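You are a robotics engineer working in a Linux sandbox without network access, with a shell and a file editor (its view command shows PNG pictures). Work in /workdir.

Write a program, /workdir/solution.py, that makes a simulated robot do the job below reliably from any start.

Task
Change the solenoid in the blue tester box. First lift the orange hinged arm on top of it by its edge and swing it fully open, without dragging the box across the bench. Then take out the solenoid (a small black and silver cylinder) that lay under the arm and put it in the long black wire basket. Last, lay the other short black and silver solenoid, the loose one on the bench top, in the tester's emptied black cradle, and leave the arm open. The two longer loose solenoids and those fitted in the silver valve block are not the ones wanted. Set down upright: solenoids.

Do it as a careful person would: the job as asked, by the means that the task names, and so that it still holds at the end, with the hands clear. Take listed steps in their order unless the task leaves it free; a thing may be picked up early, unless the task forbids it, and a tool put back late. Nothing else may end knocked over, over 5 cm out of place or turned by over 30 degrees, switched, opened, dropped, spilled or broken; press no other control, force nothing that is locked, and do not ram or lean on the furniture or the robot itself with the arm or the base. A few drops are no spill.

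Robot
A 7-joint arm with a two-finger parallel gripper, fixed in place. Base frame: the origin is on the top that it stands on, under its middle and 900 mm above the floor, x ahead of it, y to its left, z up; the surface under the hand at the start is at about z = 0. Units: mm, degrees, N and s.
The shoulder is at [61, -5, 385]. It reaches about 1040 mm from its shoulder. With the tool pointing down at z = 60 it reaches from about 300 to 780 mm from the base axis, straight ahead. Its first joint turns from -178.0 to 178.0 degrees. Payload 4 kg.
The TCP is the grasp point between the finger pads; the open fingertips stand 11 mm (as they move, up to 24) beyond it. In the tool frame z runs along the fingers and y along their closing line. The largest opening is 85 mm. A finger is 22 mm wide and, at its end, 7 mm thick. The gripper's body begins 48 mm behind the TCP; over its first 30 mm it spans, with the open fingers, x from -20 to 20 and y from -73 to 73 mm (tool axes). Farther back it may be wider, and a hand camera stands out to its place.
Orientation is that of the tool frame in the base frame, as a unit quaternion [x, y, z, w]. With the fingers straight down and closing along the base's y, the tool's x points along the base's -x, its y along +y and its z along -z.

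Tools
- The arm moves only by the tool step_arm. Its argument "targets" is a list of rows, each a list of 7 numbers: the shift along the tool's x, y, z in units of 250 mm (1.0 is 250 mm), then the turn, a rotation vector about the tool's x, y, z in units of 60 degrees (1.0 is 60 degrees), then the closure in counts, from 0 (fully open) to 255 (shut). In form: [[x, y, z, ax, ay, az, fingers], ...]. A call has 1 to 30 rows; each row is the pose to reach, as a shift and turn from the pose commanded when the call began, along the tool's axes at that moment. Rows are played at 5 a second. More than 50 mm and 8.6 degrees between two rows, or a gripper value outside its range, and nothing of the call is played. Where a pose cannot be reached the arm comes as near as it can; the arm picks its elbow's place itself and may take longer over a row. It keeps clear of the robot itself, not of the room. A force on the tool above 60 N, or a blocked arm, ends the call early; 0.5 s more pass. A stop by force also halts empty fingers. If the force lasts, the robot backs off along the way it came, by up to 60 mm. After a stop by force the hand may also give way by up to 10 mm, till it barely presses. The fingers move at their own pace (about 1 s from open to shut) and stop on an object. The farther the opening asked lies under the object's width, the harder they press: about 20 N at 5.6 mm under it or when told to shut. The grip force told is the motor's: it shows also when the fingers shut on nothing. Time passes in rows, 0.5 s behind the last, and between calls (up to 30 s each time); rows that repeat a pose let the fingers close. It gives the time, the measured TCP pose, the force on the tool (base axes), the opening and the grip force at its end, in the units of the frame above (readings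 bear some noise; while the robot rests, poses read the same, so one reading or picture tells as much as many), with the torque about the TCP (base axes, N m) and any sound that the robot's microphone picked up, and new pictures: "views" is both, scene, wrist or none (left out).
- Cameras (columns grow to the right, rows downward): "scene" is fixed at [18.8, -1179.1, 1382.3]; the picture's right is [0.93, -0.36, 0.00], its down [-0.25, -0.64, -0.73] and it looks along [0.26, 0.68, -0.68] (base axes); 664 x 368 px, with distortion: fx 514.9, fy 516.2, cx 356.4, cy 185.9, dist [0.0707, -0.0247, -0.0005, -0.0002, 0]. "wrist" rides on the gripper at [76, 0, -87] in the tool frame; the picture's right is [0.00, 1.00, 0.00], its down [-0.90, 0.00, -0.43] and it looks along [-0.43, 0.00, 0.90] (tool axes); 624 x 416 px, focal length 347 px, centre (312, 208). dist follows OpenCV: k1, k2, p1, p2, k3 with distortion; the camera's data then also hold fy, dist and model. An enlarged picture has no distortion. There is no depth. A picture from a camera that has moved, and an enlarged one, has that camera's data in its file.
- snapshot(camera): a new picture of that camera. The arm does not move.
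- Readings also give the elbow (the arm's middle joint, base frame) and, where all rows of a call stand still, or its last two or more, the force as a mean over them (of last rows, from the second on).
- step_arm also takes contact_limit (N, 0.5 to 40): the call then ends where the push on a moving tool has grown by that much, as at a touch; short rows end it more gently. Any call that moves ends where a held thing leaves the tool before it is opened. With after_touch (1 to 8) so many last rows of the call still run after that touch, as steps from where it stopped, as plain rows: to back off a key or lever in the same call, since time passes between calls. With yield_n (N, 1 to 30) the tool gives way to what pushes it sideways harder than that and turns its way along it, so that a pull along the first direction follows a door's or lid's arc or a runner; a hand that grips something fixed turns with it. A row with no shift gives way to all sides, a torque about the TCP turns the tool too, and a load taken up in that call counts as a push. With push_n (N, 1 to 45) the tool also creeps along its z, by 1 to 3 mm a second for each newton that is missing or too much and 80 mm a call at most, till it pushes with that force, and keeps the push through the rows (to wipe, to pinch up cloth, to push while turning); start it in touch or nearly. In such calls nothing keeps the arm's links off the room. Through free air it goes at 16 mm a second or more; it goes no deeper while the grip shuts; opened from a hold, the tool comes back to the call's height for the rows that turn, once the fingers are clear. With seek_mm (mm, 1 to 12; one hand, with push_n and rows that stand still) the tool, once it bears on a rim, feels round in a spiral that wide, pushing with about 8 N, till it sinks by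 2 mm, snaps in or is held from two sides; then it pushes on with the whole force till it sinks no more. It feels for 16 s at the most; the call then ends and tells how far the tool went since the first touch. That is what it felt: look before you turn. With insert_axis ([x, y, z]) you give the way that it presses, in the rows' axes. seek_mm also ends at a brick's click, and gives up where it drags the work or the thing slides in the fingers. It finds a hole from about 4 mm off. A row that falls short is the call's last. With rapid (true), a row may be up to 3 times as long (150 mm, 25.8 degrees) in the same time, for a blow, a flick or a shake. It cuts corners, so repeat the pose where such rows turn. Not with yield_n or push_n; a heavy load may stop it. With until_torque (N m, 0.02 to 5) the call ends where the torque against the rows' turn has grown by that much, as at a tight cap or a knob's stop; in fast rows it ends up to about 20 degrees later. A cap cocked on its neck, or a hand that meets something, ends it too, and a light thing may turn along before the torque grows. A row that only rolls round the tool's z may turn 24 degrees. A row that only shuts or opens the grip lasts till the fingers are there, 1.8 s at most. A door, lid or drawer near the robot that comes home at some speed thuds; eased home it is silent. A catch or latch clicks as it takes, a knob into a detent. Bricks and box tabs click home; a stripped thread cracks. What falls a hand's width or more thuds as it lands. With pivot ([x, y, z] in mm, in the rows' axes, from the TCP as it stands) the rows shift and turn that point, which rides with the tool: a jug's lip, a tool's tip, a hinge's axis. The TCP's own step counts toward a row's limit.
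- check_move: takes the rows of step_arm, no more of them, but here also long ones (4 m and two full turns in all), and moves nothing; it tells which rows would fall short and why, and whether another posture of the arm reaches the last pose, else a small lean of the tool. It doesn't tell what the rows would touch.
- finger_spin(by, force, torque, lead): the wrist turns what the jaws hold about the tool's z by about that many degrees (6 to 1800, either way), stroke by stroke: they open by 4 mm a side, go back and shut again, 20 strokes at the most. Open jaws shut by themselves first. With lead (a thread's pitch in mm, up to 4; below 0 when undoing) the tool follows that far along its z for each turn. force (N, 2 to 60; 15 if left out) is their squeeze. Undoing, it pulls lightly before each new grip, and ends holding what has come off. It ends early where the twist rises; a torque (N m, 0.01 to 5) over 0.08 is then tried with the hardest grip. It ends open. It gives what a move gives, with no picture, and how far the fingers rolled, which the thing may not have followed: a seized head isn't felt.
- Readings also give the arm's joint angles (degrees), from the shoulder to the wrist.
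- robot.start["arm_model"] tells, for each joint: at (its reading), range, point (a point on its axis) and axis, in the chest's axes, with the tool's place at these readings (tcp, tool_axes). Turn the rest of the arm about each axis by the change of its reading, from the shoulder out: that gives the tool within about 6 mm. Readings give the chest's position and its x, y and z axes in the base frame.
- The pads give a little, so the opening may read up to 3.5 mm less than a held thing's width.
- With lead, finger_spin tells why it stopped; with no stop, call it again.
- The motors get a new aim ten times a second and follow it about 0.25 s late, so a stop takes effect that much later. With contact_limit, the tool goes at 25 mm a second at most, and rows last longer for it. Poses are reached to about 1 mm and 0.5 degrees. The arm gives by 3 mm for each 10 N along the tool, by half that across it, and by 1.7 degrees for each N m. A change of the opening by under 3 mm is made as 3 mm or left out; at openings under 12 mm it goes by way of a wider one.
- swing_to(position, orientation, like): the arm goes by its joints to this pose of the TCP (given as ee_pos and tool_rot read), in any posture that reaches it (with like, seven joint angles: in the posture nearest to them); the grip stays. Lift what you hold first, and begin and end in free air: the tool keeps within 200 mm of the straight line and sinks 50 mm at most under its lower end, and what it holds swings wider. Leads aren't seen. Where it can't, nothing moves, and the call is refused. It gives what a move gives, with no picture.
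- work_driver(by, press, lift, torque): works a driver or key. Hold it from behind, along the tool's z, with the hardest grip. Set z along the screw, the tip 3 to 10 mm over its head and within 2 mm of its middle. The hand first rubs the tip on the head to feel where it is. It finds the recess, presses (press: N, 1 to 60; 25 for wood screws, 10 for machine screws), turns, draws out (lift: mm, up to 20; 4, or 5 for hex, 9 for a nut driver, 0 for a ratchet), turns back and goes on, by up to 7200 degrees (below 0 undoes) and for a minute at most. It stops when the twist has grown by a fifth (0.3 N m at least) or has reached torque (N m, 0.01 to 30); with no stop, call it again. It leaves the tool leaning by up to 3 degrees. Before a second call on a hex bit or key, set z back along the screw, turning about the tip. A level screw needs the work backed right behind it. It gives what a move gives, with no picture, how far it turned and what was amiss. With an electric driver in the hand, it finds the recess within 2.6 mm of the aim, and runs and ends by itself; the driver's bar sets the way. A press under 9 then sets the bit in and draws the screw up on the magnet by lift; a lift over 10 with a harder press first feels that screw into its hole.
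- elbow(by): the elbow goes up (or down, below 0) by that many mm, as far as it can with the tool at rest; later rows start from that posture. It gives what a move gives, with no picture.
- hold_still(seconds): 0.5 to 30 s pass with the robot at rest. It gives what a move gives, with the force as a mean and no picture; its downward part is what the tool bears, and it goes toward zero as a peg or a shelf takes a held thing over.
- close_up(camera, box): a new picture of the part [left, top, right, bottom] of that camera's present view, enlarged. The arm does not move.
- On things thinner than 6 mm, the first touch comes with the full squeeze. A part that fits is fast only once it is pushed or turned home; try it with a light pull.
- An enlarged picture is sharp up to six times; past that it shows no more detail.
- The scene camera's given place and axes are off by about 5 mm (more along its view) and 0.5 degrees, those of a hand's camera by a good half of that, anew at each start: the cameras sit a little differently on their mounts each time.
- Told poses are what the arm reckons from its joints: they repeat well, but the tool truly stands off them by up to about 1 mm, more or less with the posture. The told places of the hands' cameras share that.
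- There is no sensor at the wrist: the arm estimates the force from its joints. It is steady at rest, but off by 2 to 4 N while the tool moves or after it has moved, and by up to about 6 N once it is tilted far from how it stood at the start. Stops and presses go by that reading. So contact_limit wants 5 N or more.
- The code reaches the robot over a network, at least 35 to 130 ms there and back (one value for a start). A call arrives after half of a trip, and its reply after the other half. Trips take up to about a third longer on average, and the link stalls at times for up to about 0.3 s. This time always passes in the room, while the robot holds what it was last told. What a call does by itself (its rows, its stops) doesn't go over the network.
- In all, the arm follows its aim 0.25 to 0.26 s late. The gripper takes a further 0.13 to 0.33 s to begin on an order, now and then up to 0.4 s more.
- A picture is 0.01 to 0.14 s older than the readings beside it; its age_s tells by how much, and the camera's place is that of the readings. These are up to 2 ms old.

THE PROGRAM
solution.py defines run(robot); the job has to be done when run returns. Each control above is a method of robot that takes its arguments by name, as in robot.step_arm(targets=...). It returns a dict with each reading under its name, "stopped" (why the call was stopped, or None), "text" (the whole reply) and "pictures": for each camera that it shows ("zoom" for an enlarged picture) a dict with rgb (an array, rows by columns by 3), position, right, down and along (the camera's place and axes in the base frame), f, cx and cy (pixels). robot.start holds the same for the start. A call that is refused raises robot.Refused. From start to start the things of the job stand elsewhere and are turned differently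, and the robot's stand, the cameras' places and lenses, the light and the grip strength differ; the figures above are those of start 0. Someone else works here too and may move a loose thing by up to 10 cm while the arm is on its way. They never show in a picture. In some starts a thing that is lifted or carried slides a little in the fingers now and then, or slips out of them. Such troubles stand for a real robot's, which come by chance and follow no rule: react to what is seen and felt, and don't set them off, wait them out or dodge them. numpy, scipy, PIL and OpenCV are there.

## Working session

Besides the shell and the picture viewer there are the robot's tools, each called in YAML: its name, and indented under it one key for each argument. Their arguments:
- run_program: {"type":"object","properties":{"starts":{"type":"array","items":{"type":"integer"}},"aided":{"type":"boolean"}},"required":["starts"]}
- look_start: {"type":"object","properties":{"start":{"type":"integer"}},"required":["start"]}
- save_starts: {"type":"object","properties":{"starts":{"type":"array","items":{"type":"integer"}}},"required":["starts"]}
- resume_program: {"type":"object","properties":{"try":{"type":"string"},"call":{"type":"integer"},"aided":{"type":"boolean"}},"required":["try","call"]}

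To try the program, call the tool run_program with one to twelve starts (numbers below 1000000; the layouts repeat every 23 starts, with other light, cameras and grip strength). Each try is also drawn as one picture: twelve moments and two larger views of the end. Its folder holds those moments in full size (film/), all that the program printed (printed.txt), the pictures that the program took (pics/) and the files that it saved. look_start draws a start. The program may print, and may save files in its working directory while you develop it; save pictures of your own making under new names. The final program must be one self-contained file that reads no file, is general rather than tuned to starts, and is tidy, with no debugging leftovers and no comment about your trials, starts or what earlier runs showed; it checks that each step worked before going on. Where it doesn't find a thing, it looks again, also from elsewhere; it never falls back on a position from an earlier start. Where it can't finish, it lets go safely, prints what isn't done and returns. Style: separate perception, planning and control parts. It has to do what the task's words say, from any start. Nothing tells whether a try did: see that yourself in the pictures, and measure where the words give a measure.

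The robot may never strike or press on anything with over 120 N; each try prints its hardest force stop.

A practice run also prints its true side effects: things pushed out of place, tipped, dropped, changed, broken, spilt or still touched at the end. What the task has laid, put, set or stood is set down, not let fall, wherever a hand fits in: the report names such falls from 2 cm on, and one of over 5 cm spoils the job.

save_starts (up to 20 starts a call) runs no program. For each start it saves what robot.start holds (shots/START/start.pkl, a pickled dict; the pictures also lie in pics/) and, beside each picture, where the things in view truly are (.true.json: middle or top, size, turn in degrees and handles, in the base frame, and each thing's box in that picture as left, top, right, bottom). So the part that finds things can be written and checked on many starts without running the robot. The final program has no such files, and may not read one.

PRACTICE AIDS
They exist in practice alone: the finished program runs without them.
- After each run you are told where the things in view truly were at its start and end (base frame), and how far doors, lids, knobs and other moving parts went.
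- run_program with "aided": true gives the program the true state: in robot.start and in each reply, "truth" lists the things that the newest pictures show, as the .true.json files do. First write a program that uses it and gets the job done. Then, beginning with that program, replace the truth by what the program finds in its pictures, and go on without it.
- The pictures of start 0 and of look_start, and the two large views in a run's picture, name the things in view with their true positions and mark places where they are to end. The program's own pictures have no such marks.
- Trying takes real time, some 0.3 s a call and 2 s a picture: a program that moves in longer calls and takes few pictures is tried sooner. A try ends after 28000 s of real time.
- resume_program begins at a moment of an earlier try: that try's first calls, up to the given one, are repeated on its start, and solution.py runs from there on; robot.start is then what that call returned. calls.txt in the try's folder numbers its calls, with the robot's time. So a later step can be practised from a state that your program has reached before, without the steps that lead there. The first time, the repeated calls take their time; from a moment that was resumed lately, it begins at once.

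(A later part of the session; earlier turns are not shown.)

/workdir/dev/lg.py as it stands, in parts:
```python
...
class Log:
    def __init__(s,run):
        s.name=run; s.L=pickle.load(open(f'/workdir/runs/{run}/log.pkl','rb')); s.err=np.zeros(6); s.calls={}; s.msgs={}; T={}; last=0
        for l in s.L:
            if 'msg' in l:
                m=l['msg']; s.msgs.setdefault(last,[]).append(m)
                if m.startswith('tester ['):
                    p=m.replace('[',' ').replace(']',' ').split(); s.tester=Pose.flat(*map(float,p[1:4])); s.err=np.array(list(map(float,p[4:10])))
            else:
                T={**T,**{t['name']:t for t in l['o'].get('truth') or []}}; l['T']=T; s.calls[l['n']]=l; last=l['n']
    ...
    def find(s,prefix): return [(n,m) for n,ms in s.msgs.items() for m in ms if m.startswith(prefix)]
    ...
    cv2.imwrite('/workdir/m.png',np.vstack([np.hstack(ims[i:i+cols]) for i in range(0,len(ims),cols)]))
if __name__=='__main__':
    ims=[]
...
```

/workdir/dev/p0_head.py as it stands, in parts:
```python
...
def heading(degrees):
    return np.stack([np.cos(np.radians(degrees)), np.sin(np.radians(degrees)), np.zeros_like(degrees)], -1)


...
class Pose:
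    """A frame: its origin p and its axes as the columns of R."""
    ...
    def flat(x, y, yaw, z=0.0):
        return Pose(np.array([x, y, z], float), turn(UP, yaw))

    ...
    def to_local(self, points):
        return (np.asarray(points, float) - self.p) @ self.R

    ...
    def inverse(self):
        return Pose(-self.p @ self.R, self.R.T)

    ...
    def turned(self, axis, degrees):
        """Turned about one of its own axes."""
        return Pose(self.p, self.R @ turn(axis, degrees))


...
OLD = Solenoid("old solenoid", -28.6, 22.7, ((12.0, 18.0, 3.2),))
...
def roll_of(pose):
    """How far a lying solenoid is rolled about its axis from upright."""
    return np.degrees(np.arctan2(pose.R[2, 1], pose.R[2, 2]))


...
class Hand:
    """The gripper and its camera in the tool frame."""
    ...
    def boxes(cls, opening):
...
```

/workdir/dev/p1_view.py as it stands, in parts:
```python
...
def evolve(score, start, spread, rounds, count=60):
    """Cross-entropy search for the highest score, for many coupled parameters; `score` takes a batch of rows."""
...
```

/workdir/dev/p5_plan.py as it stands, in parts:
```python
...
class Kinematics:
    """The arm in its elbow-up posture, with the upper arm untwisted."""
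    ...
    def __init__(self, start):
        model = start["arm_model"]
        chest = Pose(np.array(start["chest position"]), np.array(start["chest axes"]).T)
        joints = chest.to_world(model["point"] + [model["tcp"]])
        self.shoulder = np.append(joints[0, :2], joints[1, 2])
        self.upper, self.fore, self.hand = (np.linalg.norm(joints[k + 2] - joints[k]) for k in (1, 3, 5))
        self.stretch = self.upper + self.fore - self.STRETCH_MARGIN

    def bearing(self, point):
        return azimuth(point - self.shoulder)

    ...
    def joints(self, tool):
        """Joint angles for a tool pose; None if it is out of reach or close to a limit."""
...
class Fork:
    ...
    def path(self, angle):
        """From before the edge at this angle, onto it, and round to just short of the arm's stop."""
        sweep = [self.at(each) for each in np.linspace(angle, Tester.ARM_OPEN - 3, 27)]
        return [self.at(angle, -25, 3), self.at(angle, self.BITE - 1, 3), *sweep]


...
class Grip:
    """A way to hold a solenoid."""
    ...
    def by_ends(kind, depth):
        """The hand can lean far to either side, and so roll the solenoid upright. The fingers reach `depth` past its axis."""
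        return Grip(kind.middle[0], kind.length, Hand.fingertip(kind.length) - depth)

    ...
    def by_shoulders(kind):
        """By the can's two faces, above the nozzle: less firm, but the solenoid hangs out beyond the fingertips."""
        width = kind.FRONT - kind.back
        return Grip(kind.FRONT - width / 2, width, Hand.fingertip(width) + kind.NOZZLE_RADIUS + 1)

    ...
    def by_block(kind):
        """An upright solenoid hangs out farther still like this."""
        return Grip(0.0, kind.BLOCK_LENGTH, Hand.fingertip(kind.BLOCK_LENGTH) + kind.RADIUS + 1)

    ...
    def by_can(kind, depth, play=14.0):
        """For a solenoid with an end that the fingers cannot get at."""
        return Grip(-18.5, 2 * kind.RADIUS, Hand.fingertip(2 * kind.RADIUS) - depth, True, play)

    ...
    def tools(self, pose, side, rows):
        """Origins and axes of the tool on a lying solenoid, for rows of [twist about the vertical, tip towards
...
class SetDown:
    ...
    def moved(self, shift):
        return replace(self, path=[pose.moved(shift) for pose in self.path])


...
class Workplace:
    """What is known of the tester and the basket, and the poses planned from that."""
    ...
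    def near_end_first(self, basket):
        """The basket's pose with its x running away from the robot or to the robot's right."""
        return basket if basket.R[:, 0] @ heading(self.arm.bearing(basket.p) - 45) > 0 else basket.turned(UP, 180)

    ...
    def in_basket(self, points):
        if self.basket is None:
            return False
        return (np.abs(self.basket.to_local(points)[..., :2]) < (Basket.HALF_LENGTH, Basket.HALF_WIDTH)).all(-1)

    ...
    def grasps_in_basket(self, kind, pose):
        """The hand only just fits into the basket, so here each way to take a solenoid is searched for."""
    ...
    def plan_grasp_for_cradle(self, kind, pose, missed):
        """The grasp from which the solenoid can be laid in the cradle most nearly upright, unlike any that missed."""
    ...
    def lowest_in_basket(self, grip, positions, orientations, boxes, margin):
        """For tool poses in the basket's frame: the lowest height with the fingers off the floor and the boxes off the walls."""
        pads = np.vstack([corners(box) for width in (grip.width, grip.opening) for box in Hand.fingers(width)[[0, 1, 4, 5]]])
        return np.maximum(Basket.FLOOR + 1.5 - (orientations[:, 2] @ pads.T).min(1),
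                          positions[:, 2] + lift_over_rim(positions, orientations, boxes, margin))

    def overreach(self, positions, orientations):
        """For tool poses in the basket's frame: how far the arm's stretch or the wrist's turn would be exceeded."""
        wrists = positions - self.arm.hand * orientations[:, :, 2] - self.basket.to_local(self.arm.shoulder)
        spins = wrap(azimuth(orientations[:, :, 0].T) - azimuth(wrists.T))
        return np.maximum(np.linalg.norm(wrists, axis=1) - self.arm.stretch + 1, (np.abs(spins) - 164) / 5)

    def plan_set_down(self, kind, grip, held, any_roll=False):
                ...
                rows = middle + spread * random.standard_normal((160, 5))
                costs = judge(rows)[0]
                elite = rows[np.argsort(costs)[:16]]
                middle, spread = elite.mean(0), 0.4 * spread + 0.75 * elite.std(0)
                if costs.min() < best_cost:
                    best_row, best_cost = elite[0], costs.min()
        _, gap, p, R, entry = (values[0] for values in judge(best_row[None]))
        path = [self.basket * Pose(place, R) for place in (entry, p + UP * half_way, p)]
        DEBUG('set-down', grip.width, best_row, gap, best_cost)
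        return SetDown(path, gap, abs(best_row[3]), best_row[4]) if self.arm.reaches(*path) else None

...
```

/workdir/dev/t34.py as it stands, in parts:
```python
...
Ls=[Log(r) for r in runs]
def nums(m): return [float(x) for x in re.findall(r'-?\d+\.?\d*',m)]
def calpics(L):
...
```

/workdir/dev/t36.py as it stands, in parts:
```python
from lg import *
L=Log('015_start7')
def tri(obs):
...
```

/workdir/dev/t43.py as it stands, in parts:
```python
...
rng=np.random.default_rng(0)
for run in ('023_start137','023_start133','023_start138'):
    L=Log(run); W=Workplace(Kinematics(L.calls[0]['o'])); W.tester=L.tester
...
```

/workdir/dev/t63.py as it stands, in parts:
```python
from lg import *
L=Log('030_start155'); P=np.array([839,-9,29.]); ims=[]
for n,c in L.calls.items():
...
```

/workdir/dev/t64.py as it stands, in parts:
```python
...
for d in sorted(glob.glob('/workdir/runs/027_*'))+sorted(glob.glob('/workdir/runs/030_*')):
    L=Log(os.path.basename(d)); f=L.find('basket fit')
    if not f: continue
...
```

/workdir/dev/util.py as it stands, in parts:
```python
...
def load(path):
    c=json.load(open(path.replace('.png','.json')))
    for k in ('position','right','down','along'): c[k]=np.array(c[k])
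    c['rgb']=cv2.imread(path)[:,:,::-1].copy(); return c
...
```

```bash
cd /workdir/dev; export OMP_NUM_THREADS=1 OPENBLAS_NUM_THREADS=1; cat > t67.py <<'E'
from lg import *
import re
C=[]
for run in ('015_start7','017_start10','019_start107','022_start122','023_start133','025_start4','026_start1','027_start145','028_start12','028_start10','030_start155','030_start158','030_start160','038_start1084'):
    try: L=Log(run)
    except Exception as e: print(run,e); continue
    W=Workplace(Kinematics(L.calls[0]['o'])); W.tester=L.tester
    num=lambda m:[float(x) for x in re.findall(r'-?\d+\.?\d*',m)]
    bf=L.find('basket fit')
    if not bf: continue
    b=num(bf[-1][1]); W.basket=W.near_end_first(Pose.flat(b[0],b[1],b[3]))
    print(run, 'shoulder in basket frame', W.basket.to_local(W.arm.shoulder))
    for n,ms in L.msgs.items():
        for m in ms:
            if m.startswith('fit wrist old'):
                v=num(m)[1:]; 
                pose=Pose(np.array(v[:3]),Rotation.from_euler('ZYX',v[3:6],degrees=True).as_matrix())
                if W.in_basket(pose.p) and v[6]>26:
                    l=W.basket.inverse()*pose; print('    fit',n,l.p,round(l.yaw),v[4:]); C.append((run,n,pose,W.basket,W.tester))
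            elif m.startswith(('grasp','set-down','SETBACK')): print('      ',m)
            elif m.startswith('stop') and 'left' in m: print('       slip at',W.basket.to_local(num(m[m.index('['):])[:3]))
pickle.dump([(r,n,(p.p,p.R),(b.p,b.R),(t.p,t.R)) for r,n,p,b,t in C],open('/tmp/inb.pkl','wb'))
E
python t67.py
```

```text
015_start7 shoulder in basket frame [-791.4 -261.9  384.9]
       set-down 51.3 [-80.0 -21.2 -2.3 -6.4 -4.7] 0.73 3.76
       slip at [-386.    24.7  158.9]
       SETBACK the solenoid slipped out of the fingers
       set-down 51.3 [-80.0 -21.2 -2.3 -6.4 -4.7] 0.73 3.76
       set-down 51.3 [-100.1 -13.9 -0.9 -1.8 -1.5] 0.00 1.69
       set-down 51.3 [-81.2 -21.6 1.6 -5.9 -5.2] 0.00 2.70
    fit 69 [-81.7 -22.1  17.2] 1 [1.29, 0.45, 47.9]
       grasp 13.9 54.5 [11.8 9.3 -55.0]
       slip at [-595.3 -423.1  223. ]
       SETBACK the solenoid slipped out of the fingers
       grasp 36.5 54.5 [-20.0 -0.8 90.7]
       slip at [-384.6   32.9  291. ]
       SETBACK the solenoid slipped out of the fingers
       grasp inf None None
017_start10 shoulder in basket frame [-570.6 -555.9  384.7]
       set-down 51.3 [-95.6 -13.4 -3.6 -0.1 -1.6] 6.67 7.05
       set-down 51.3 [-97.8 -15.3 -0.3 -1.0 -2.6] 2.92 3.71
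       slip at [-349.2 -160.9  249.1]
       SETBACK the solenoid slipped out of the fingers
       grasp 500.1 51.3 [22.0 -14.1 39.1]
       slip at [-447.  -190.2  158.1]
       SETBACK the solenoid slipped out of the fingers
       grasp 501.7 51.3 [22.3 -13.5 41.2]
       grasp 256.3 51.3 [-6.2 8.1 -153.0]
       slip at [-377.7 -180.5  155.9]
       SETBACK the solenoid slipped out of the fingers
       grasp 283.2 51.3 [-6.4 7.9 -152.1]
       grasp 46.1 51.3 [-5.6 8.3 -151.7]
       set-down 51.3 [-95.6 -13.4 -3.6 -0.1 -1.6] 6.67 7.05
       set-down 51.3 [-97.8 -15.3 -0.3 -1.0 -2.6] 2.92 3.71
       slip at [-120.2  -14.3  200.2]
       SETBACK the solenoid slipped out of the fingers
       SETBACK the hand met something
    fit 201 [-106.6  -32.    17. ] 1 [-0.98, 29.3, 41.9]
       grasp inf None None
       grasp 2.96 54.5 [-1.8 4.7 16.8]
       SETBACK the new solenoid is no longer where it was
       grasp 2.97 54.5 [-1.6 4.8 7.2]
019_start107 shoulder in basket frame [-495.8 -656.5  385. ]
       set-down 51.3 [-99.5 2.9 -4.3 0.3 8.6] 13.6 14.8
       set-down 51.3 [-87.7 -6.5 -2.9 -0.2 8.2] 10.4 11.4
    fit 51 [-84.5 -27.8  16.7] 0 [1.51, 84.0, 39.0]
       grasp inf None None
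       grasp 10.9 54.5 [1.1 4.9 -12.9]
022_start122 shoulder in basket frame [-790.7 -266.7  384.8]
       SETBACK a swing was refused (it found no way there; nothing moved)
       set-down 51.3 [-80.3 -19.3 -3.6 -7.0 -3.9] 4.29 9.20
       set-down 51.3 [-76.3 -17.4 1.0 -6.9 -3.7] 1.36 4.76
       set-down 51.3 [-74.8 -17.8 2.0 -7.6 -3.7] 0.14 3.26
       slip at [-79.4 -19.7 141.9]
       SETBACK the solenoid slipped out of the fingers
    fit 60 [-33.7 -21.9  16.8] -4 [-0.69, 1.14, 35.4]
    fit 68 [-33.4 -20.6  17. ] -6 [-0.89, 5.36, 32.7]
       grasp 70.5 35.2 [-6.0 -10.1 -117.1]
       grasp 70.5 35.2 [-6.0 -10.1 -117.1]
       SETBACK the old solenoid is no longer where it was
    fit 77 [-33.7 -22.1  16.7] -4 [-0.49, 0.9, 39.3]
       grasp 70.1 35.2 [-7.2 -9.6 -115.3]
       grasp 70.1 35.2 [-7.2 -9.6 -115.3]
       SETBACK the old solenoid is no longer where it was
    fit 86 [-33.5 -22.1  16.7] -4 [-0.57, 1.0, 35.3]
       grasp 70.4 35.2 [-7.6 -9.8 -115.2]
       grasp 70.4 35.2 [-7.6 -9.8 -115.2]
       SETBACK the old solenoid is no longer where it was
    fit 96 [-33.7 -22.1  16.8] -3 [-0.81, 1.2, 38.2]
       grasp 68.6 35.2 [-6.9 -9.6 -114.9]
       grasp 68.6 35.2 [-6.9 -9.6 -114.9]
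       SETBACK the old solenoid is no longer where it was
    fit 106 [-33.3 -21.1  16.9] -6 [-0.94, 4.41, 34.3]
       grasp 69.2 35.2 [-6.6 -9.8 -117.5]
       grasp 69.2 35.2 [-6.6 -9.8 -117.5]
       SETBACK the old solenoid is no longer where it was
    fit 115 [-33.3 -20.9  16.8] -6 [-0.59, 4.61, 35.3]
       grasp 70.5 35.2 [-6.4 -10.0 -117.5]
       grasp 70.5 35.2 [-6.4 -10.0 -117.5]
       SETBACK the old solenoid is no longer where it was
    fit 124 [-33.7 -22.1  16.8] -3 [-0.54, 0.87, 39.7]
       grasp 69.9 35.2 [-6.8 -9.7 -115.0]
       grasp 69.9 35.2 [-6.8 -9.7 -115.0]
       SETBACK the old solenoid is no longer where it was
    fit 133 [-33.6 -22.2  16.9] -4 [-0.82, 0.83, 37.9]
       grasp 68.3 35.2 [-6.3 -9.7 -114.9]
       grasp 68.3 35.2 [-6.3 -9.7 -114.9]
       SETBACK the old solenoid is no longer where it was
    fit 142 [-33.6 -21.9  16.8] -3 [-0.63, 0.61, 37.9]
       grasp 68.9 35.2 [-6.8 -9.7 -114.6]
       grasp 68.9 35.2 [-6.8 -9.7 -114.6]
       SETBACK the old solenoid is no longer where it was
    fit 151 [-33.3 -20.9  16.9] -6 [-0.74, 4.22, 35.8]
       grasp 70.1 35.2 [-6.2 -10.0 -117.6]
       grasp 70.1 35.2 [-6.2 -10.0 -117.6]
       SETBACK the old solenoid is no longer where it was
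    fit 160 [-33.4 -22.3  16.6] -4 [-0.65, 0.19, 40.2]
       grasp 69.2 35.2 [-7.2 -9.7 -115.3]
       grasp 69.2 35.2 [-7.2 -9.7 -115.3]
       SETBACK the old solenoid is no longer where it was
    fit 169 [-33.3 -22.1  16.8] -3 [-0.72, 0.68, 37.8]
       grasp 69.6 35.2 [-7.4 -9.7 -115.0]
       grasp 69.6 35.2 [-7.4 -9.7 -115.0]
       SETBACK the old solenoid is no longer where it was
    fit 178 [-33.4 -22.   16.5] -3 [-0.65, 0.88, 39.7]
       grasp 70.7 35.2 [-7.7 -10.0 -115.3]
       grasp 70.7 35.2 [-7.7 -10.0 -115.3]
       SETBACK the old solenoid is no longer where it was
    fit 188 [-33.4 -22.2  16.9] -3 [-0.82, 0.93, 39.4]
       grasp 66.2 35.2 [-3.0 -9.8 -112.7]
       grasp 66.2 35.2 [-3.0 -9.8 -112.7]
       slip at [-52.2 -21.5  98.2]
       SETBACK the solenoid slipped out of the fingers
    fit 203 [-29.3 -28.7  17.1] -1 [-1.18, 29.1, 36.8]
       grasp inf None None
       grasp 22.2 54.5 [12.1 8.9 -55.5]
       SETBACK the new solenoid is no longer where it was
       grasp 14.0 54.5 [-10.0 0.1 95.0]
023_start133 shoulder in basket frame [-815.1 -396.8  384.8]
       set-down 51.3 [-67.9 15.9 -12.4 -17.9 15.1] 17.3 45.9
       set-down 51.3 [-72.7 16.7 -9.2 -17.4 13.9] 14.8 39.6
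       set-down 10.0 [-78.1 10.5 0.0 -16.4 11.2] 0.00 6.63
       slip at [-421.1 -111.6  169.6]
       SETBACK the solenoid slipped out of the fingers
       grasp 66.0 51.3 [-6.9 7.2 -138.9]
       set-down 51.3 [-67.9 15.9 -12.4 -17.9 15.1] 17.3 45.9
       set-down 51.3 [-72.7 16.7 -9.2 -17.4 13.9] 14.8 39.6
       set-down 10.0 [-78.1 10.5 0.0 -16.4 11.2] 0.00 6.63
       slip at [-430.1 -108.2  172.7]
       SETBACK the solenoid slipped out of the fingers
       set-down 51.3 [-67.9 15.9 -12.4 -17.9 15.1] 17.3 45.9
       set-down 51.3 [-72.7 16.7 -9.2 -17.4 13.9] 14.8 39.6
       set-down 10.0 [-78.1 10.5 0.0 -16.4 11.2] 0.00 6.63
       slip at [-89.8   0.3 152.2]
       SETBACK the solenoid slipped out of the fingers
    fit 99 [-80.5   9.1  16.6] 0 [0.18, 0.14, 37.7]
       grasp inf None None
       grasp 5.06 54.5 [-0.1 -0.1 27.4]
       slip at [-417.8 -551.9  227.3]
       SETBACK the solenoid slipped out of the fingers
       grasp 5.12 54.5 [0.2 0.1 29.1]
025_start4 shoulder in basket frame [-792.6 -341.3  384.9]
       set-down 51.3 [-75.9 -11.9 -1.4 -12.6 -0.3] 6.66 16.7
       set-down 51.3 [-73.3 -12.6 -2.2 -13.3 -0.4] 3.83 12.0
       set-down 10.0 [-98.9 17.9 -1.8 -3.8 12.4] 0.00 2.40
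       SETBACK test drop
    fit 54 [-88.6  20.5  20.1] -62 [-7.45, -43.4, 35.1]
    fit 57 [-89.   21.1  17.1] -62 [-1.01, -77.0, 33.6]
    fit 62 [-96.5  34.4  17. ] -62 [5.4, -43.3, 28.2]
       grasp inf None None
026_start1 shoulder in basket frame [-479.7 -661.6  384.7]
       set-down 51.3 [-101.3 -5.3 -1.5 -0.8 4.1] 10.2 11.5
       set-down 51.3 [-89.3 -15.8 -0.8 -0.1 3.8] 6.91 7.32
       set-down 10.0 [-105.4 -3.1 0.1 -0.1 4.4] 0.00 0.41
       SETBACK test drop
       grasp 493.2 10.4 [0.0 -0.0 -132.0]
       SETBACK test drop
       grasp 51.1 51.3 [7.4 6.7 -50.5]
       set-down 51.3 [-96.9 -3.8 -2.0 -0.0 5.4] 11.0 11.6
       set-down 51.3 [-98.1 -8.2 -2.0 -0.9 4.0] 7.41 8.55
       set-down 10.0 [-102.6 -2.2 0.3 -0.1 4.7] 0.00 0.41
       SETBACK the basket is no longer where it was
       set-down 51.3 [-98.8 -1.6 -0.5 -0.4 6.9] 12.1 13.1
       set-down 51.3 [-88.8 -9.0 -0.2 0.1 7.0] 9.24 9.94
       set-down 10.0 [-87.1 -7.3 -0.6 0.1 7.1] 0.00 0.64
    fit 155 [-84.8 -10.2  16.7] 170 [-0.34, -0.77, 40.3]
       grasp 0.37 54.5 [-0.1 0.3 -76.6]
       SETBACK test drop
       grasp 8.87 54.5 [14.5 3.9 -77.2]
       SETBACK the fingers met something beside the new solenoid
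       grasp 8.99 54.5 [14.9 2.0 95.4]
       SETBACK the fingers met something beside the new solenoid
       grasp 30.6 54.5 [-9.6 3.0 75.0]
       SETBACK the fingers met something beside the new solenoid
       grasp 51.9 54.5 [-9.5 3.2 -104.9]
       SETBACK the fingers met something beside the new solenoid
       grasp 113.9 54.5 [8.0 14.3 -102.5]
       SETBACK the fingers met something beside the new solenoid
       grasp 115.1 54.5 [37.0 15.2 111.6]
       SETBACK the fingers met something beside the new solenoid
       grasp 88.0 54.5 [18.9 -7.9 -98.9]
       SETBACK test drop
       grasp 86.8 54.5 [16.2 19.0 140.1]
       SETBACK test drop
       grasp inf None None
027_start145 shoulder in basket frame [-794.2 -261.3  384.9]
       set-down 51.3 [-84.6 -18.5 -1.4 -6.8 -3.8] 4.75 9.64
       set-down 51.3 [-77.5 -24.5 -2.1 -9.5 -6.3] 1.05 5.65
       slip at [-100.5  -22.1  205.5]
       SETBACK the solenoid slipped out of the fingers
    fit 56 [  0.  -13.6  16.8] -4 [-0.62, -30.9, 38.7]
    fit 57 [  0.1 -13.5  16.8] -4 [-0.57, -30.5, 41.5]
       grasp inf None None
       grasp 22.0 54.5 [12.0 9.0 -55.1]
       slip at [-598.2 -420.7   62.2]
       SETBACK the solenoid slipped out of the fingers
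       grasp 22.1 54.5 [11.9 9.1 -54.2]
       slip at [-599.8 -421.6   75.4]
       SETBACK the solenoid slipped out of the fingers
       grasp 22.1 54.5 [12.2 8.7 -56.5]
028_start12 shoulder in basket frame [-542.6 -576.6  384.8]
       set-down 51.3 [-102.3 -14.9 -0.4 -0.4 -2.3] 6.24 6.78
       set-down 51.3 [-90.1 -20.6 1.7 -0.1 -2.1] 3.69 3.97
       slip at [-104.   -22.7  177.8]
       SETBACK the solenoid slipped out of the fingers
    fit 51 [-102.6  -20.    17.9] 2 [-2.85, -30.2, 43.3]
       grasp 32.5 51.3 [0.2 3.1 -142.2]
       grasp 32.5 51.3 [0.2 3.1 -142.2]
       slip at [-106.8  -18.3  104.1]
       SETBACK the solenoid slipped out of the fingers
    fit 65 [-125.1    2.    17.4] 1 [-2.32, -102.4, 40.6]
       grasp inf None None
028_start10 shoulder in basket frame [-570.2 -556.4  384.7]
       set-down 51.3 [-94.8 -15.1 -0.8 -0.1 -1.5] 6.80 7.07
       set-down 51.3 [-86.7 -21.1 0.6 0.1 -1.5] 3.98 4.16
       slip at [-367.7 -187.2  154.9]
       SETBACK the solenoid slipped out of the fingers
       grasp 14.6 51.3 [-0.6 -0.4 -146.8]
       set-down 51.3 [-94.8 -15.1 -0.8 -0.1 -1.5] 6.80 7.07
       set-down 51.3 [-86.7 -21.1 0.6 0.1 -1.5] 3.98 4.16
       slip at [-376.5 -179.6  153.9]
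       SETBACK the solenoid slipped out of the fingers
       set-down 51.3 [-94.8 -15.1 -0.8 -0.1 -1.5] 6.80 7.07
       set-down 51.3 [-86.7 -21.1 0.6 0.1 -1.5] 3.98 4.16
       slip at [-90.1 -22.6 125.9]
       SETBACK the solenoid slipped out of the fingers
    fit 99 [-88.4 -21.7  17.1] 1 [-1.56, 0.41, 46.1]
030_start155 shoulder in basket frame [-710.7 -579.1  384.8]
       set-down 51.3 [-79.5 14.6 -7.2 -15.2 20.9] 27.3 62.2
       set-down 51.3 [-79.2 19.6 -8.2 -13.2 23.3] 27.2 58.1
       set-down 10.0 [-68.6 15.4 -3.9 -20.2 15.8] 0.70 10.2
       slip at [-102.6    6.6  240.6]
       SETBACK the solenoid slipped out of the fingers
       grasp 280.7 35.2 [8.1 -18.3 -18.6]
       SETBACK the fingers met something beside the old solenoid
       grasp 301.6 35.2 [2.9 -22.5 157.8]
       SETBACK the fingers closed to 25 mm instead of 35
030_start158 shoulder in basket frame [-537.2 -559.9  384.8]
       set-down 51.3 [-88.3 -23.6 -1.8 -0.0 -6.1] 4.75 5.36
       set-down 51.3 [-89.5 -22.7 0.3 -0.6 -5.9] 1.60 2.36
       slip at [-339.3 -145.7  156.2]
       SETBACK the solenoid slipped out of the fingers
       grasp 346.2 24.0 [-20.1 1.1 35.2]
       grasp 80.5 51.3 [-4.6 9.0 -146.0]
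       set-down 51.3 [-87.5 -24.8 3.2 0.4 -6.6] 4.40 5.33
       set-down 51.3 [-87.7 -23.8 3.2 0.5 -6.1] 1.53 2.40
       slip at [-86.2 -23.4 116.7]
       SETBACK the solenoid slipped out of the fingers
    fit 128 [-92.9  -3.2  17.4] -178 [-1.01, 86.9, 42.1]
       grasp 258.7 51.3 [-4.6 -3.3 -142.9]
       grasp 258.7 51.3 [-4.6 -3.3 -142.9]
       set-down 51.3 [-87.6 -23.9 2.5 0.4 -6.0] 4.66 5.52
       set-down 51.3 [-87.5 -23.0 3.0 0.4 -5.8] 1.69 2.51
    fit 170 [-87.6 -25.3  16.8] -176 [-0.75, -0.5, 41.3]
       grasp 2.98 54.5 [4.0 -3.1 45.3]
       SETBACK the new solenoid is no longer where it was
       grasp 3.06 54.5 [3.3 -3.8 35.4]
       slip at [ -85.6 -331.2  250.5]
       SETBACK the solenoid slipped out of the fingers
       grasp 228.1 54.5 [19.5 4.7 102.9]
       slip at [ -71.4 -296.6  249.3]
       SETBACK the solenoid slipped out of the fingers
       grasp 326.4 54.5 [-20.9 28.1 -142.9]
       slip at [-152.3 -188.5  175.7]
       SETBACK the solenoid slipped out of the fingers
       grasp 150.2 36.9 [13.9 2.6 -33.8]
030_start160 shoulder in basket frame [-783.5 -356.   384.8]
       set-down 51.3 [-78.0 -14.2 -3.6 -13.3 -1.0] 6.70 17.6
       set-down 51.3 [-78.2 -11.6 -4.5 -12.8 0.7] 4.56 13.2
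       set-down 10.0 [-99.4 18.8 -0.2 -3.3 13.5] 0.00 2.23
       slip at [-397.7   30.4  177.6]
       SETBACK the solenoid slipped out of the fingers
       grasp 83.9 51.3 [-6.4 7.8 -147.0]
       slip at [-391.    37.5  225.4]
       SETBACK the solenoid slipped out of the fingers
       grasp 66.6 51.3 [-6.1 8.0 -149.3]
       set-down 51.3 [-78.0 -14.2 -3.6 -13.3 -1.0] 6.70 17.6
       set-down 51.3 [-78.2 -11.6 -4.5 -12.8 0.7] 4.56 13.2
       set-down 10.0 [-99.4 18.8 -0.2 -3.3 13.5] 0.00 2.23
       slip at [-117.7    8.6  203.2]
       SETBACK the solenoid slipped out of the fingers
    fit 123 [-114.9   15.8   16.6] -5 [0.31, -0.46, 39.9]
       grasp 16.6 54.5 [7.4 6.7 132.6]
       slip at [-464.7 -250.3  248.4]
       SETBACK the solenoid slipped out of the fingers
       grasp 164.9 54.5 [9.8 17.4 -30.5]
       SETBACK the fingers met something beside the new solenoid
       grasp 171.9 54.5 [9.9 17.4 149.6]
       SETBACK the fingers met something beside the new solenoid
       grasp 267.1 36.9 [10.4 17.1 -28.2]
       slip at [-399.  -153.1  223.9]
       SETBACK the solenoid slipped out of the fingers
       grasp 395.2 54.5 [3.8 -3.1 42.4]
       SETBACK the new solenoid is no longer where it was
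       grasp 392.8 54.5 [4.9 -1.5 -135.9]
       slip at [-486.9  -56.7   78.5]
       SETBACK the solenoid slipped out of the fingers
       grasp 602.9 10.4 [7.0 -7.1 44.6]
       grasp 5.28 54.5 [2.2 1.7 -141.8]
038_start1084 shoulder in basket frame [-793.  -414.5  384.8]
       set-down 51.3 [-76.3 19.5 -4.7 -14.5 14.5] 16.2 38.4
       set-down 51.3 [-74.0 -3.5 -10.7 -17.6 8.0] 12.2 33.9
       set-down 10.0 [-83.8 9.3 -1.0 -13.2 10.9] 0.00 5.52
       slip at [-112.4    2.4  229.4]
       SETBACK the solenoid slipped out of the fingers
    fit 47 [-95.8   5.2  16.6] -14 [0.82, 28.9, 38.4]
       grasp inf None None
       grasp 3.28 54.5 [2.0 4.6 -32.6]
       slip at [-417.8 -422.6  249.9]
       SETBACK the solenoid slipped out of the fingers
       grasp 2.61 54.5 [4.8 1.4 -75.3]
       slip at [-422.1 -450.5  146.6]
       SETBACK the solenoid slipped out of the fingers
       grasp 251.3 54.5 [-19.6 4.2 -105.6]
       grasp 43.6 54.5 [-6.3 7.9 -149.6]
```

```bash
cd /workdir/dev; export OMP_NUM_THREADS=1 OPENBLAS_NUM_THREADS=1; cat roll30.py; cat > t68.py <<'E'
from lg import *
C=pickle.load(open('/tmp/inb.pkl','rb'))
want={('017_start10',201),('019_start107',51),('022_start122',203),('027_start145',57),('028_start12',65),('038_start1084',47),('025_start4',57),('028_start12',51),('030_start158',128)}
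for run,n,p,b,t in C:
    if (run,n) not in want: continue
    L=Log(run); W=Workplace(Kinematics(L.calls[0]['o'])); W.tester=Pose(*t); W.basket=Pose(*b); pose=Pose(*p)
    l=W.basket.inverse()*pose; roll=roll_of(pose); print(run,n,l.p,round(l.yaw),round(roll))
    kind=OLD
    ways = [(0, Grip.by_ends(kind, 3), (-14, -8, -40, -6), (14, 22, 40, 6)),
                (40, Grip.by_shoulders(kind), (-16, -1, -40, -6), (16, 22, 40, 6)),
                (80, Grip.by_can(kind, 3, play=36), (-45, -40, -40, -6), (45, 40, 40, 8)),
                (100, Grip.by_block(kind), (-12, -1, max(roll - 42, -40), -5), (12, 14, min(roll + 42, 40), 5))]
    for (extra, grip, lowest, highest) in ways:
      res=[]
      for side in (1,-1):
        def ex(rows):
            p, R = grip.tools(l, side, rows)
            return np.array([W.lowest_in_basket(grip, p, R, Hand.boxes(grip.opening), 1.5) - p[:, 2], W.overreach(p, R), (lowest - rows).max(1), (rows - highest).max(1)])
        for start in (-15,15):
            row,value=evolve(lambda r:-ex(r).max(0),(0,5,start,0),np.subtract(highest, lowest) / 4, 20, 200)
            res.append((value,side,row,ex(row[None])[:,0]))
      print('    ',round(grip.width),*max(res,key=lambda r:r[0]))
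    print('  ->',len(list(W.grasps_in_basket(kind,pose))),W.plan_grasp_for_cradle(kind,pose,[]) is not None)
E
time python t68.py
```

```text
_g0=Workplace.plan_grasp_for_basket; _first=[1]
def _g(self,kind,pose):
    grasp=_g0(self,kind,pose)
    if _first:
        _first.pop(); side=1 if (pose.R[:,0]@self.tester.R[:,0])<0 else -1; lean=grasp.set_down.lean
        held=grasp.grip.held(side,lean-30 if lean>3 else lean+30); return replace(grasp,tool=pose*held.inverse(),held=held)
    return grasp
Workplace.plan_grasp_for_basket=_g
_job0=_run
def _run(robot):
    job=Job(robot); job.steps=job.steps[:2]; job.run()
017_start10 201 [-106.6  -32.    17. ] 1 29
     51 -1.6423587737331564 -1 [-6.8 -3.5 -3.3  7.6] [ 0.5  1.4 -4.5  1.6]
     35 -6.4055195233261095 -1 [-8.8 -7.4 -1.9 12.1] [-8.5  5.6  6.4  6.1]
     24 -63.91689682006835 1 [-0.8 -1.  -7.3  0.3] [63.9 -7.2 -6.3 -7.7]
     10 1.6943548239070698 -1 [-7.5  2.  -6.8  3.3] [-19.7  -1.8  -3.   -1.7]
  -> 4 True
019_start107 51 [-84.5 -27.8  16.7] 0 84
     51 -6.881890198596693 -1 [-5.9  4.   4.5 12.8] [ 6.9  6.9 -8.1  6.8]
     35 -2.169951566584645 -1 [-6.6  8.5  1.5  8.2] [-2.7  2.1 -9.4  2.2]
     24 -64.41705322265625 1 [-0.3  1.5 -3.5  0.1] [64.4 30.3 -6.1 -7.9]
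     10 -25.358578244539064 1 [-1.   3.5 16.7 30.4] [ 25.3 -25.7  25.3  25.4]
  -> 0 False
022_start122 203 [-29.3 -28.7  17.1] -1 29
     51 -8.98159122467041 -1 [  3.8  13.6 -11.2  -1.9] [ 9.   8.9 -4.1 -7.9]
     35 3.522641170269131 -1 [  4.5  13.6 -10.8  -2.5] [-3.5 -3.6 -3.5 -8.4]
     24 -64.70089721679688 1 [ 0.6 -1.2 -4.1  1.7] [64.7 60.9 -7.7 -6.3]
     10 2.386586348255822 -1 [ 0.6 11.6 -0.2  2.6] [-7.  -2.5 -7.6 -2.4]
  -> 4 True
025_start4 57 [-89.   21.1  17.1] -62 -77
     51 -66.68221282958984 1 [-17.5  -3.2   3.4  19.2] [66.7 65.   3.5 13.2]
     35 -55.07163619995117 1 [-28.1  -5.2   0.6   1.6] [55.1 55.  12.1 -4.4]
     24 -37.34977722167969 -1 [-29.2 -33.8  -6.    4. ] [37.3 26.8 -6.2 -4. ]
     10 -34.57858513884264 1 [ 46.2   3.2  -0.4 -17.5] [33.7 34.6 12.5 34.6]
  -> 0 False
027_start145 57 [  0.1 -13.5  16.8] -4 -30
     51 -13.459347263201721 -1 [10.7 18.  -9.6 -7.7] [13.5 13.5  1.7 -3.3]
     35 -0.9837477803230286 -1 [11.2 17.6 -8.  -6.9] [ 1.   0.7  0.9 -4.4]
     24 -19.711171753929364 1 [-64.7   8.5  11.8  -8.2] [ 18.3  15.6  19.7 -16.2]
     10 -1.2335493434013323 -1 [ 2.7 15.2  7.9  4.2] [ 1.2  1.2 -9.2  1.2]
  -> 0 False
028_start12 51 [-102.6  -20.    17.9] 2 -30
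     51 2.193563222885132 -1 [-5.8 -2.4 -4.6 -3.4] [-2.2 -2.2 -2.6 -9.4]
     35 -5.68014384025601 -1 [-12.4  -6.7  -0.5   9.6] [ 5.4 -2.4  5.7  3.6]
     24 -32.15730070681468 1 [77.2 -4.5 15.6  7.7] [  5.7  30.  -13.7  32.2]
     10 2.8395462700584946 1 [-7.   1.8 -6.3 -0.4] [-2.8 -2.9 -2.8 -5.4]
  -> 6 True
028_start12 65 [-125.1    2.    17.4] 1 -102
     51 -11.921810251781643 -1 [  2.5 -19.9  11.7   8.9] [ 8.7 10.2 11.9  2.9]
     35 -20.69729514380488 -1 [  3.4 -21.7  13.6   8. ] [20.3  6.5 20.7  2. ]
     24 -86.95907592773438 1 [-12.5   0.6  -0.4  17.4] [ 87.  -10.1 -23.4   9.4]
     10 -46.60367699427415 1 [  0.9  -5.9 -13.8 -22.4] [45.2 46.3 17.4 46.6]
  -> 0 False
030_start158 128 [-92.9  -3.2  17.4] -178 87
     51 1.4771554014745671 1 [-12.5  -6.1   0.9   4.5] [-1.5 -2.1 -1.5 -1.5]
     35 5.078643787033531 1 [-2.3  4.1 -3.2  0.8] [-5.1 -5.1 -5.1 -5.2]
     24 -18.221596574372597 -1 [63.2 -0.2  1.  -2.7] [17.   0.2 -3.3 18.2]
     10 -23.778349920079503 1 [12.3 -7.8 21.1 21.3] [23.6 23.7 23.8 16.3]
  -> 6 True
038_start1084 47 [-95.8   5.2  16.6] -14 29
     51 -17.18240737915039 -1 [ 7.5  3.7 18.5 13.8] [ 17.2  17.1 -11.7   7.8]
     35 -15.902069951873614 -1 [ 6.8 -0.6 24.1 21.8] [ 4.8 15.9 -0.4 15.8]
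     24 -54.81764221191407 1 [-99.6 -14.9  -9.9 -11.8] [ 54.8  54.5  54.6 -19.8]
     10 -2.917386487440808 -1 [ 7.1  7.2 16.   7.9] [-1.5  2.9 -8.2  2.9]
  -> 0 False
real	1m50.027s
user	1m48.463s
sys	0m0.695s
```

```bash
cd /workdir/dev; export OMP_NUM_THREADS=1 OPENBLAS_NUM_THREADS=1; cat t53.py | head -40; cat > t69.py <<'E'
from lg import *
import multiprocessing as mp, re, os
def layouts():
    out={}
    for d in sorted(glob.glob('/workdir/runs/0[23]*'),reverse=True):
        s=int(d.split('start')[1])%23
        if s in out or not os.path.exists(d+'/log.pkl') or d.split('/')[-1][:3] in ('020','021','024','025','026','029'): continue
        try:
            L=Log(os.path.basename(d)); num=lambda m:[float(x) for x in re.findall(r'-?\d+\.?\d*',m)]
            b=num(L.find('basket fit')[-1][1]); sd=num(L.find('set-down')[-1][1])
            out[s]=({k:L.calls[0]['o'][k] for k in ('arm_model','chest position','chest axes')},(*L.tester.p[:2],L.tester.yaw),(b[0],b[1],b[3]),sd)
        except Exception as e: pass
    return out
if __name__=='__main__':
    o=layouts(); pickle.dump(o,open('/tmp/layouts.pkl','wb'))
    for s in sorted(o):
        W=Workplace(Kinematics(o[s][0])); W.basket=W.near_end_first(Pose.flat(*o[s][2])); print(s,W.basket.to_local(W.arm.shoulder)[:2],o[s][3])
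E
python t69.py
```

```text
from lg import *
import multiprocessing as mp
def layout(s):
    for k in (s,s+23):
        try: t={x['name']:x for f in ('scene','wrist') for x in json.load(open(f'/workdir/shots/{k}/pics/000_{f}.true.json'))['things']}
        except FileNotFoundError: continue
        if 'mesh basket' in t:
            W=Workplace(Kinematics(pickle.load(open(f'/workdir/shots/{k}/start.pkl','rb')))); b=t['mesh basket']; T=t['solenoid tester']
            W.tester=Pose.flat(*T['centre'][:2],T['yaw']); W.basket=W.near_end_first(Pose.flat(*(b.get('top') or b['centre'])[:2],b['yaw'])); return W
def press(W,pose,margin=3.0):
    loc=W.basket.inverse()*pose; level=loc.turned(X,-roll_of(loc)); th=np.radians(np.clip(-roll_of(pose),-60,60)); way=-12*th
    end=lattice(np.linspace(-11,11,9),(-7,7),[Hand.fingertip(0)]); boxes=Hand.boxes(0); best=(-1e9,None)
    for side in (90,-90):
        def score(rows):
            R=Rotation.from_euler('ZYX',rows[:,:3],degrees=True).as_matrix()@pointing_down(side); ex=[]
            for share,off in ((0,-.5),(1,.5)):
                axis=level.to_world([-20,share*way,0]); p=axis+level.R[:,1]*(off*way+rows[:,3:])-R[:,:,2]*Hand.fingertip(0)
                q=(p[:,None]+end@R.transpose(0,2,1)-axis)@level.R
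                p[:,2]+=np.where(np.abs(q[...,1])<12,np.sqrt(np.maximum(144-q[...,1]**2,0))-q[...,2],-99).max(1)
                ex+=[lift_over_rim(p,R,boxes,margin),W.overreach(p,R)]
            ex=np.max(ex+[np.abs(rows[:,1])-40,np.abs(rows[:,2])-30,np.abs(rows[:,3])-4],0)
            return -np.maximum(ex,0)*10-0.02*np.abs(rows[:,1:3]).sum(1)
        for st in ((0,-10,-12,0),(0,-10,12,0)):
            row,v=evolve(score,st,(8,8,8,2),12,100)
            if v>best[0]: best=(v,side,row)
    return best
def one(a):
    s,seed=a; W=layout(s)
    if W is None: return None
    r=np.random.default_rng(seed+100*s); x,y=r.uniform(-140,10),r.uniform(-28,28); yaw=r.normal(0,18)+180*r.integers(2); roll=r.choice([30,30,30,60,60,110])*r.choice([-1,1])
    pose=W.basket*Pose.flat(x,y,yaw,16.3).turned(X,roll)
    g=W.plan_grasp_for_cradle(OLD,pose,[]) is not None
    return s,x,y,roll,g,press(W,pose)[0],press(W,pose,0.0)[0],W.arm.radius(pose.p)
if __name__=='__main__':
    with mp.Pool(2) as P: R=np.array([r for r in P.map(one,[(s,k) for s in range(23) for k in range(5)]) if r])
    pickle.dump(R,open('/tmp/t53.pkl','wb'))
    print(len(R),'grasp',R[:,4].mean().round(2),'press',(R[:,5]>-5).mean().round(2),'margin0',(R[:,6]>-5).mean().round(2),'either',((R[:,5]>-5)|(R[:,4]>0)).mean().round(2))
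    for lo,hi in ((600,760),(760,800),(800,840),(840,880),(880,1000)):
        m=(R[:,7]>=lo)&(R[:,7]<hi); print(lo,hi,m.sum(),R[m,4].mean().round(2),(R[m,5]>-5).mean().round(2),(R[m,6]>-5).mean().round(2))
    for ro in (30,60,110): m=np.abs(R[:,3])==ro; print(ro,m.sum(),R[m,4].mean().round(2),(R[m,5]>-5).mean().round(2),(R[m,6]>-5).mean().round(2))
0 [-739.2  -62. ] [51.3, -62.0, -27.9, -0.3, 0.1, -8.2, 4.03, 4.74]
1 [-510.  -629.8] [10.0, -105.5, -1.0, -0.4, -0.1, 4.2, 0.0, 0.4]
2 [-730.9 -462.1] [10.0, -94.7, 22.6, -8.9, -0.9, 16.7, 0.0, 2.11]
3 [-786.6 -417.1] [10.0, -80.3, 11.9, -0.7, -13.8, 10.2, 0.0, 5.82]
4 [-792.3 -339.2] [10.0, -98.7, 15.9, -0.1, -4.1, 11.9, 0.0, 2.41]
5 [-567.4 -586.5] [10.0, -108.2, -0.3, -0.4, -0.1, 4.2, 0.0, 0.39]
6 [-414.7 -775.7] [10.0, -91.5, 25.1, -0.8, -2.0, 24.4, 5.46, 8.92]
7 [-794.2 -261.3] [51.3, -77.5, -24.5, -2.1, -9.5, -6.3, 1.05, 5.65]
8 [-705.7 -581.1] [10.0, -65.6, 24.0, -5.7, -23.3, 15.5, 0.0, 9.67]
9 [-768.7 -381. ] [10.0, -57.9, -24.9, 1.5, -16.8, -6.1, 0.0, 21.0]
10 [-570.2 -556.4] [51.3, -86.7, -21.1, 0.6, 0.1, -1.5, 3.98, 4.16]
11 [-446.2 -692.6] [10.0, -86.3, 3.0, 0.2, -0.1, 10.9, 0.0, 0.92]
12 [-538.4 -579.3] [51.3, -90.3, -16.5, -4.7, -1.6, -2.5, 2.76, 4.05]
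13 [-826.2 -282.2] [10.0, -93.9, 9.3, -3.5, -7.6, 8.3, 0.0, 3.49]
14 [-309.3 -760.3] [10.0, -90.9, 8.7, 1.4, -0.0, 13.4, 0.0, 1.16]
15 [-493.4 -659.1] [10.0, -108.0, 6.7, -0.0, 0.1, 9.4, 0.0, 0.77]
16 [-606.6 -577.8] [10.0, -109.3, 9.8, -0.1, 0.1, 10.6, 0.0, 0.87]
17 [-710.7 -579.1] [10.0, -68.6, 15.4, -3.9, -20.2, 15.8, 0.7, 10.2]
18 [-824.3 -387.4] [10.0, -74.0, 17.2, -0.0, -18.0, 11.4, 0.0, 7.28]
19 [-193.7 -793.5] [10.0, -26.8, 17.1, 4.8, 0.0, 18.2, 0.0, 1.73]
20 [-537.2 -559.9] [51.3, -87.5, -23.0, 3.0, 0.4, -5.8, 1.69, 2.51]
21 [-626.4 -519. ] [51.3, -92.3, -11.5, -1.1, -3.0, -0.3, 3.83, 5.74]
22 [-785.1 -357.8] [10.0, -97.2, 10.4, -3.6, -3.9, 11.0, 0.0, 2.43]
```

```bash
cd /workdir/dev; export OMP_NUM_THREADS=1 OPENBLAS_NUM_THREADS=1; python - <<'E'
import pickle,numpy as np
R=pickle.load(open('/tmp/t53.pkl','rb'))
print(len(R),'grasp',R[:,4].mean().round(2),'press',(R[:,5]>-5).mean().round(2),'margin0',(R[:,6]>-5).mean().round(2),'either',((R[:,5]>-5)|(R[:,4]>0)).mean().round(2))
for ro in (30,60,110): m=np.abs(R[:,3])==ro; print(ro,m.sum(),R[m,4].mean().round(2),(R[m,5]>-5).mean().round(2),(R[m,6]>-5).mean().round(2))
E
cat > t70.py <<'E'
from lg import *
import multiprocessing as mp
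LAY=pickle.load(open('/tmp/layouts.pkl','rb'))
def place(s):
    o=LAY[s]; W=Workplace(Kinematics(o[0])); W.tester=Pose.flat(*o[1]); W.basket=W.near_end_first(Pose.flat(*o[2])); return W
def case(s,seed):
    W=place(s); sd=LAY[s][3]; r=np.random.default_rng(seed+100*s)
    x=np.clip(sd[1]-10+r.normal(0,18)+(r.random()<0.2)*r.uniform(20,90),-148,100); y=np.clip(sd[2]+r.normal(0,12),-32,32); yaw=sd[3]+r.normal(0,8)+180*(r.random()<0.2)
    roll=r.choice([30,30,30,30,30,60,87,105])*r.choice([-1,1])
    return W,W.basket*Pose.flat(x,y,yaw,16.7).turned(X,roll),(x,y,yaw,roll)
def slack(W,pose,grip,lowest,highest,margin=1.5):
    l=W.basket.inverse()*pose; res=[]
    for side in (1,-1):
        def ex(rows):
            p, R = grip.tools(l, side, rows)
            return np.array([W.lowest_in_basket(grip, p, R, Hand.boxes(grip.opening), margin) - p[:, 2], W.overreach(p, R), (lowest - rows).max(1), (rows - highest).max(1)])
        if W.arm.joints(Pose(*(v[0] for v in grip.tools(pose,side,np.zeros((1,4))))).moved(-150*heading(W.arm.bearing(pose.p)))) is None and 0: continue
        for start in (-15,15):
            row,value=evolve(lambda r:-ex(r).max(0),(0,5,start,0),np.subtract(highest, lowest) / 4, 10, 96)
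            res.append(value)
            if value>0: return value
    return max(res)
def one(a):
    W,pose,c=case(*a); roll=c[3]; k=OLD
    out=[slack(W,pose,Grip.by_ends(k,3),(-14,-8,-40,-6),(14,22,40,6)), slack(W,pose,Grip.by_shoulders(k),(-16,-1,-40,-6),(16,22,40,6)),
         slack(W,pose,Grip.by_block(k),(-12,-1,max(roll-42,-40),-5),(12,14,min(roll+42,40),5)) if abs(roll)<70 else -99,
         slack(W,pose,Grip.by_ends(k,3),(-16,-10,-40,-9),(16,24,40,9)), slack(W,pose,Grip.by_shoulders(k),(-22,-5,-40,-10),(22,24,40,10)),
         slack(W,pose,Grip.by_block(k),(-24,-6,max(roll-50,-40),-10),(24,16,min(roll+50,40),10)) if abs(roll)<70 else -99]
    return (a[0],*c,*out)
if __name__=='__main__':
    with mp.Pool(2) as P: R=np.array(P.map(one,[(s,k) for s in range(23) for k in range(4)]))
    pickle.dump(R,open('/tmp/t70.pkl','wb'))
    ok=R[:,5:]>-0.5; np.set_printoptions(precision=2)
    for m in (np.abs(R[:,4])==30,np.abs(R[:,4])>30): print(m.sum(),ok[m].mean(0),ok[m,:3].any(1).mean(),ok[m,3:].any(1).mean())
    for r,o in zip(R,ok):
        if not o[3:].any(): print(np.round(r))
E
time python t70.py
```

```text
105 grasp 0.21 press 0.27 margin0 0.33 either 0.33
30 56 0.23 0.38 0.45
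60 30 0.17 0.2 0.27
110 19 0.21 0.05 0.11
67 [0.07 0.27 0.51 0.07 0.28 0.6 ] 0.5074626865671642 0.5970149253731343
25 [0.12 0.28 0.   0.12 0.4  0.12] 0.32 0.48
[   1. -136.    6.   -8.   30.  -26.  -28.  -17.  -24.  -23.  -12.]
[   1. -130.    8.   -3.   87.  -21.  -24.  -99.  -19.  -18.  -99.]
[   2. -114.   32.  -16.   87.  -31.  -31.  -99.  -30.  -28.  -99.]
[   3.  -95.   12.   -1. -105.  -19.  -14.  -99.  -18.  -15.  -99.]
[   3. -104.   15.  174.  -60.  -18.   -5.   -9.  -17.   -5.   -3.]
[   4. -124.   18.  170.  -30.  -64.  -19.  -41.  -64.  -16.  -32.]
[   4. -124.    4.   -4.   30.  -53.  -45.  -35.  -48.  -44.  -30.]
[   5. -138.   -4.    5.  -30.  -43.  -36.  -24.  -30.  -24.  -13.]
[   6.  -32.   24.  -14. -105.  -24.  -15.  -99.  -24.  -15.  -99.]
[  6. -20.  30.  -1.  30. -30. -18. -12. -30. -18. -11.]
[  6. -95.  32.   1.  30. -25. -15.  -8. -25. -14.  -7.]
[   6. -119.   23.   -1.   30.  -28.  -25.  -17.  -28.  -25.   -7.]
[  7. -44. -32. 184. -60.  -4. -10. -13.  -3.  -6.  -6.]
[  8.  -7.  32.  -1.  30. -38. -25. -22. -37. -25. -16.]
[  8. -88.  32.  -9. -30. -28. -19. -10. -28. -20. -10.]
[  8. -58.  28. -18. -30. -25. -14.  -9. -25. -13.  -6.]
[  8. -81.  15.  -4. -30. -26. -15.  -7. -25. -14.  -6.]
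[  9.  15. -19.   2.  30. -26. -13.  -8. -25. -12.  -6.]
[  9. -84.  -8. 188. 105.  -2.  -5. -99.  -1.  -1. -99.]
[  12. -121.   -5.  -11.   30.  -10.  -17.   -6.   -9.  -13.   -1.]
[ 13. -28.  -9.  -5.  30. -19.  -6.  -3. -20.  -5.  -2.]
[  13. -107.   21.    9.  -30.  -31.  -42.   -5.  -31.  -43.   -2.]
[  14. -107.   -4.    0.   30.   -9.   -8.   -2.   -9.   -4.   -1.]
[  14. -128.   -4.   15.   30.  -19.  -29.  -13.  -20.  -17.   -7.]
[  16. -145.   12.   -5.  -30.  -63.  -45.  -32.  -45.  -32.  -19.]
[  16. -142.   26.    8.  -30.  -49.  -38.  -29.  -49.  -39.  -26.]
[ 16. -20.  14.  -6. 105. -15.  -3. -99. -14.  -2. -99.]
[ 17. -61.  20. -11. -60. -26. -14. -20. -26. -13. -13.]
[ 17. -71.   6. 182. -30. -14. -14. -13. -12. -10.  -8.]
[ 17. -64.   3.   1. -30. -24. -16.  -8. -22. -15.  -6.]
[ 17. -88.   5.  -3.  87. -23. -27. -99. -22. -16. -99.]
[ 18. -88.  17.  -8. -30. -22. -21.  -4. -23. -17.  -4.]
[ 18. -55.  25. 177. -60. -10. -13. -10. -11. -11.  -7.]
[ 18. -74.   1.  -9. -30. -21. -10.  -2. -20.  -9.  -1.]
[ 19. -63.  23.  -3. 105. -10.  -5. -99. -10.  -3. -99.]
[ 19. -14.  23.   4.  30. -13.  -4.  -0. -13.  -4.  -1.]
[ 19.  32.  32.   4. -30. -18. -11.  -6. -19.  -9.  -4.]
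[  21. -127.   -1.    9.  -30.  -22.  -23.  -11.  -20.  -18.   -5.]
[  22. -129.   18.  178.   30.  -66.  -31.  -42.  -66.  -23.  -37.]
[  22. -122.   15.    3.  -60.  -54.  -45.  -34.  -54.  -46.  -33.]
real	1m40.932s
user	3m13.849s
sys	0m0.101s
```

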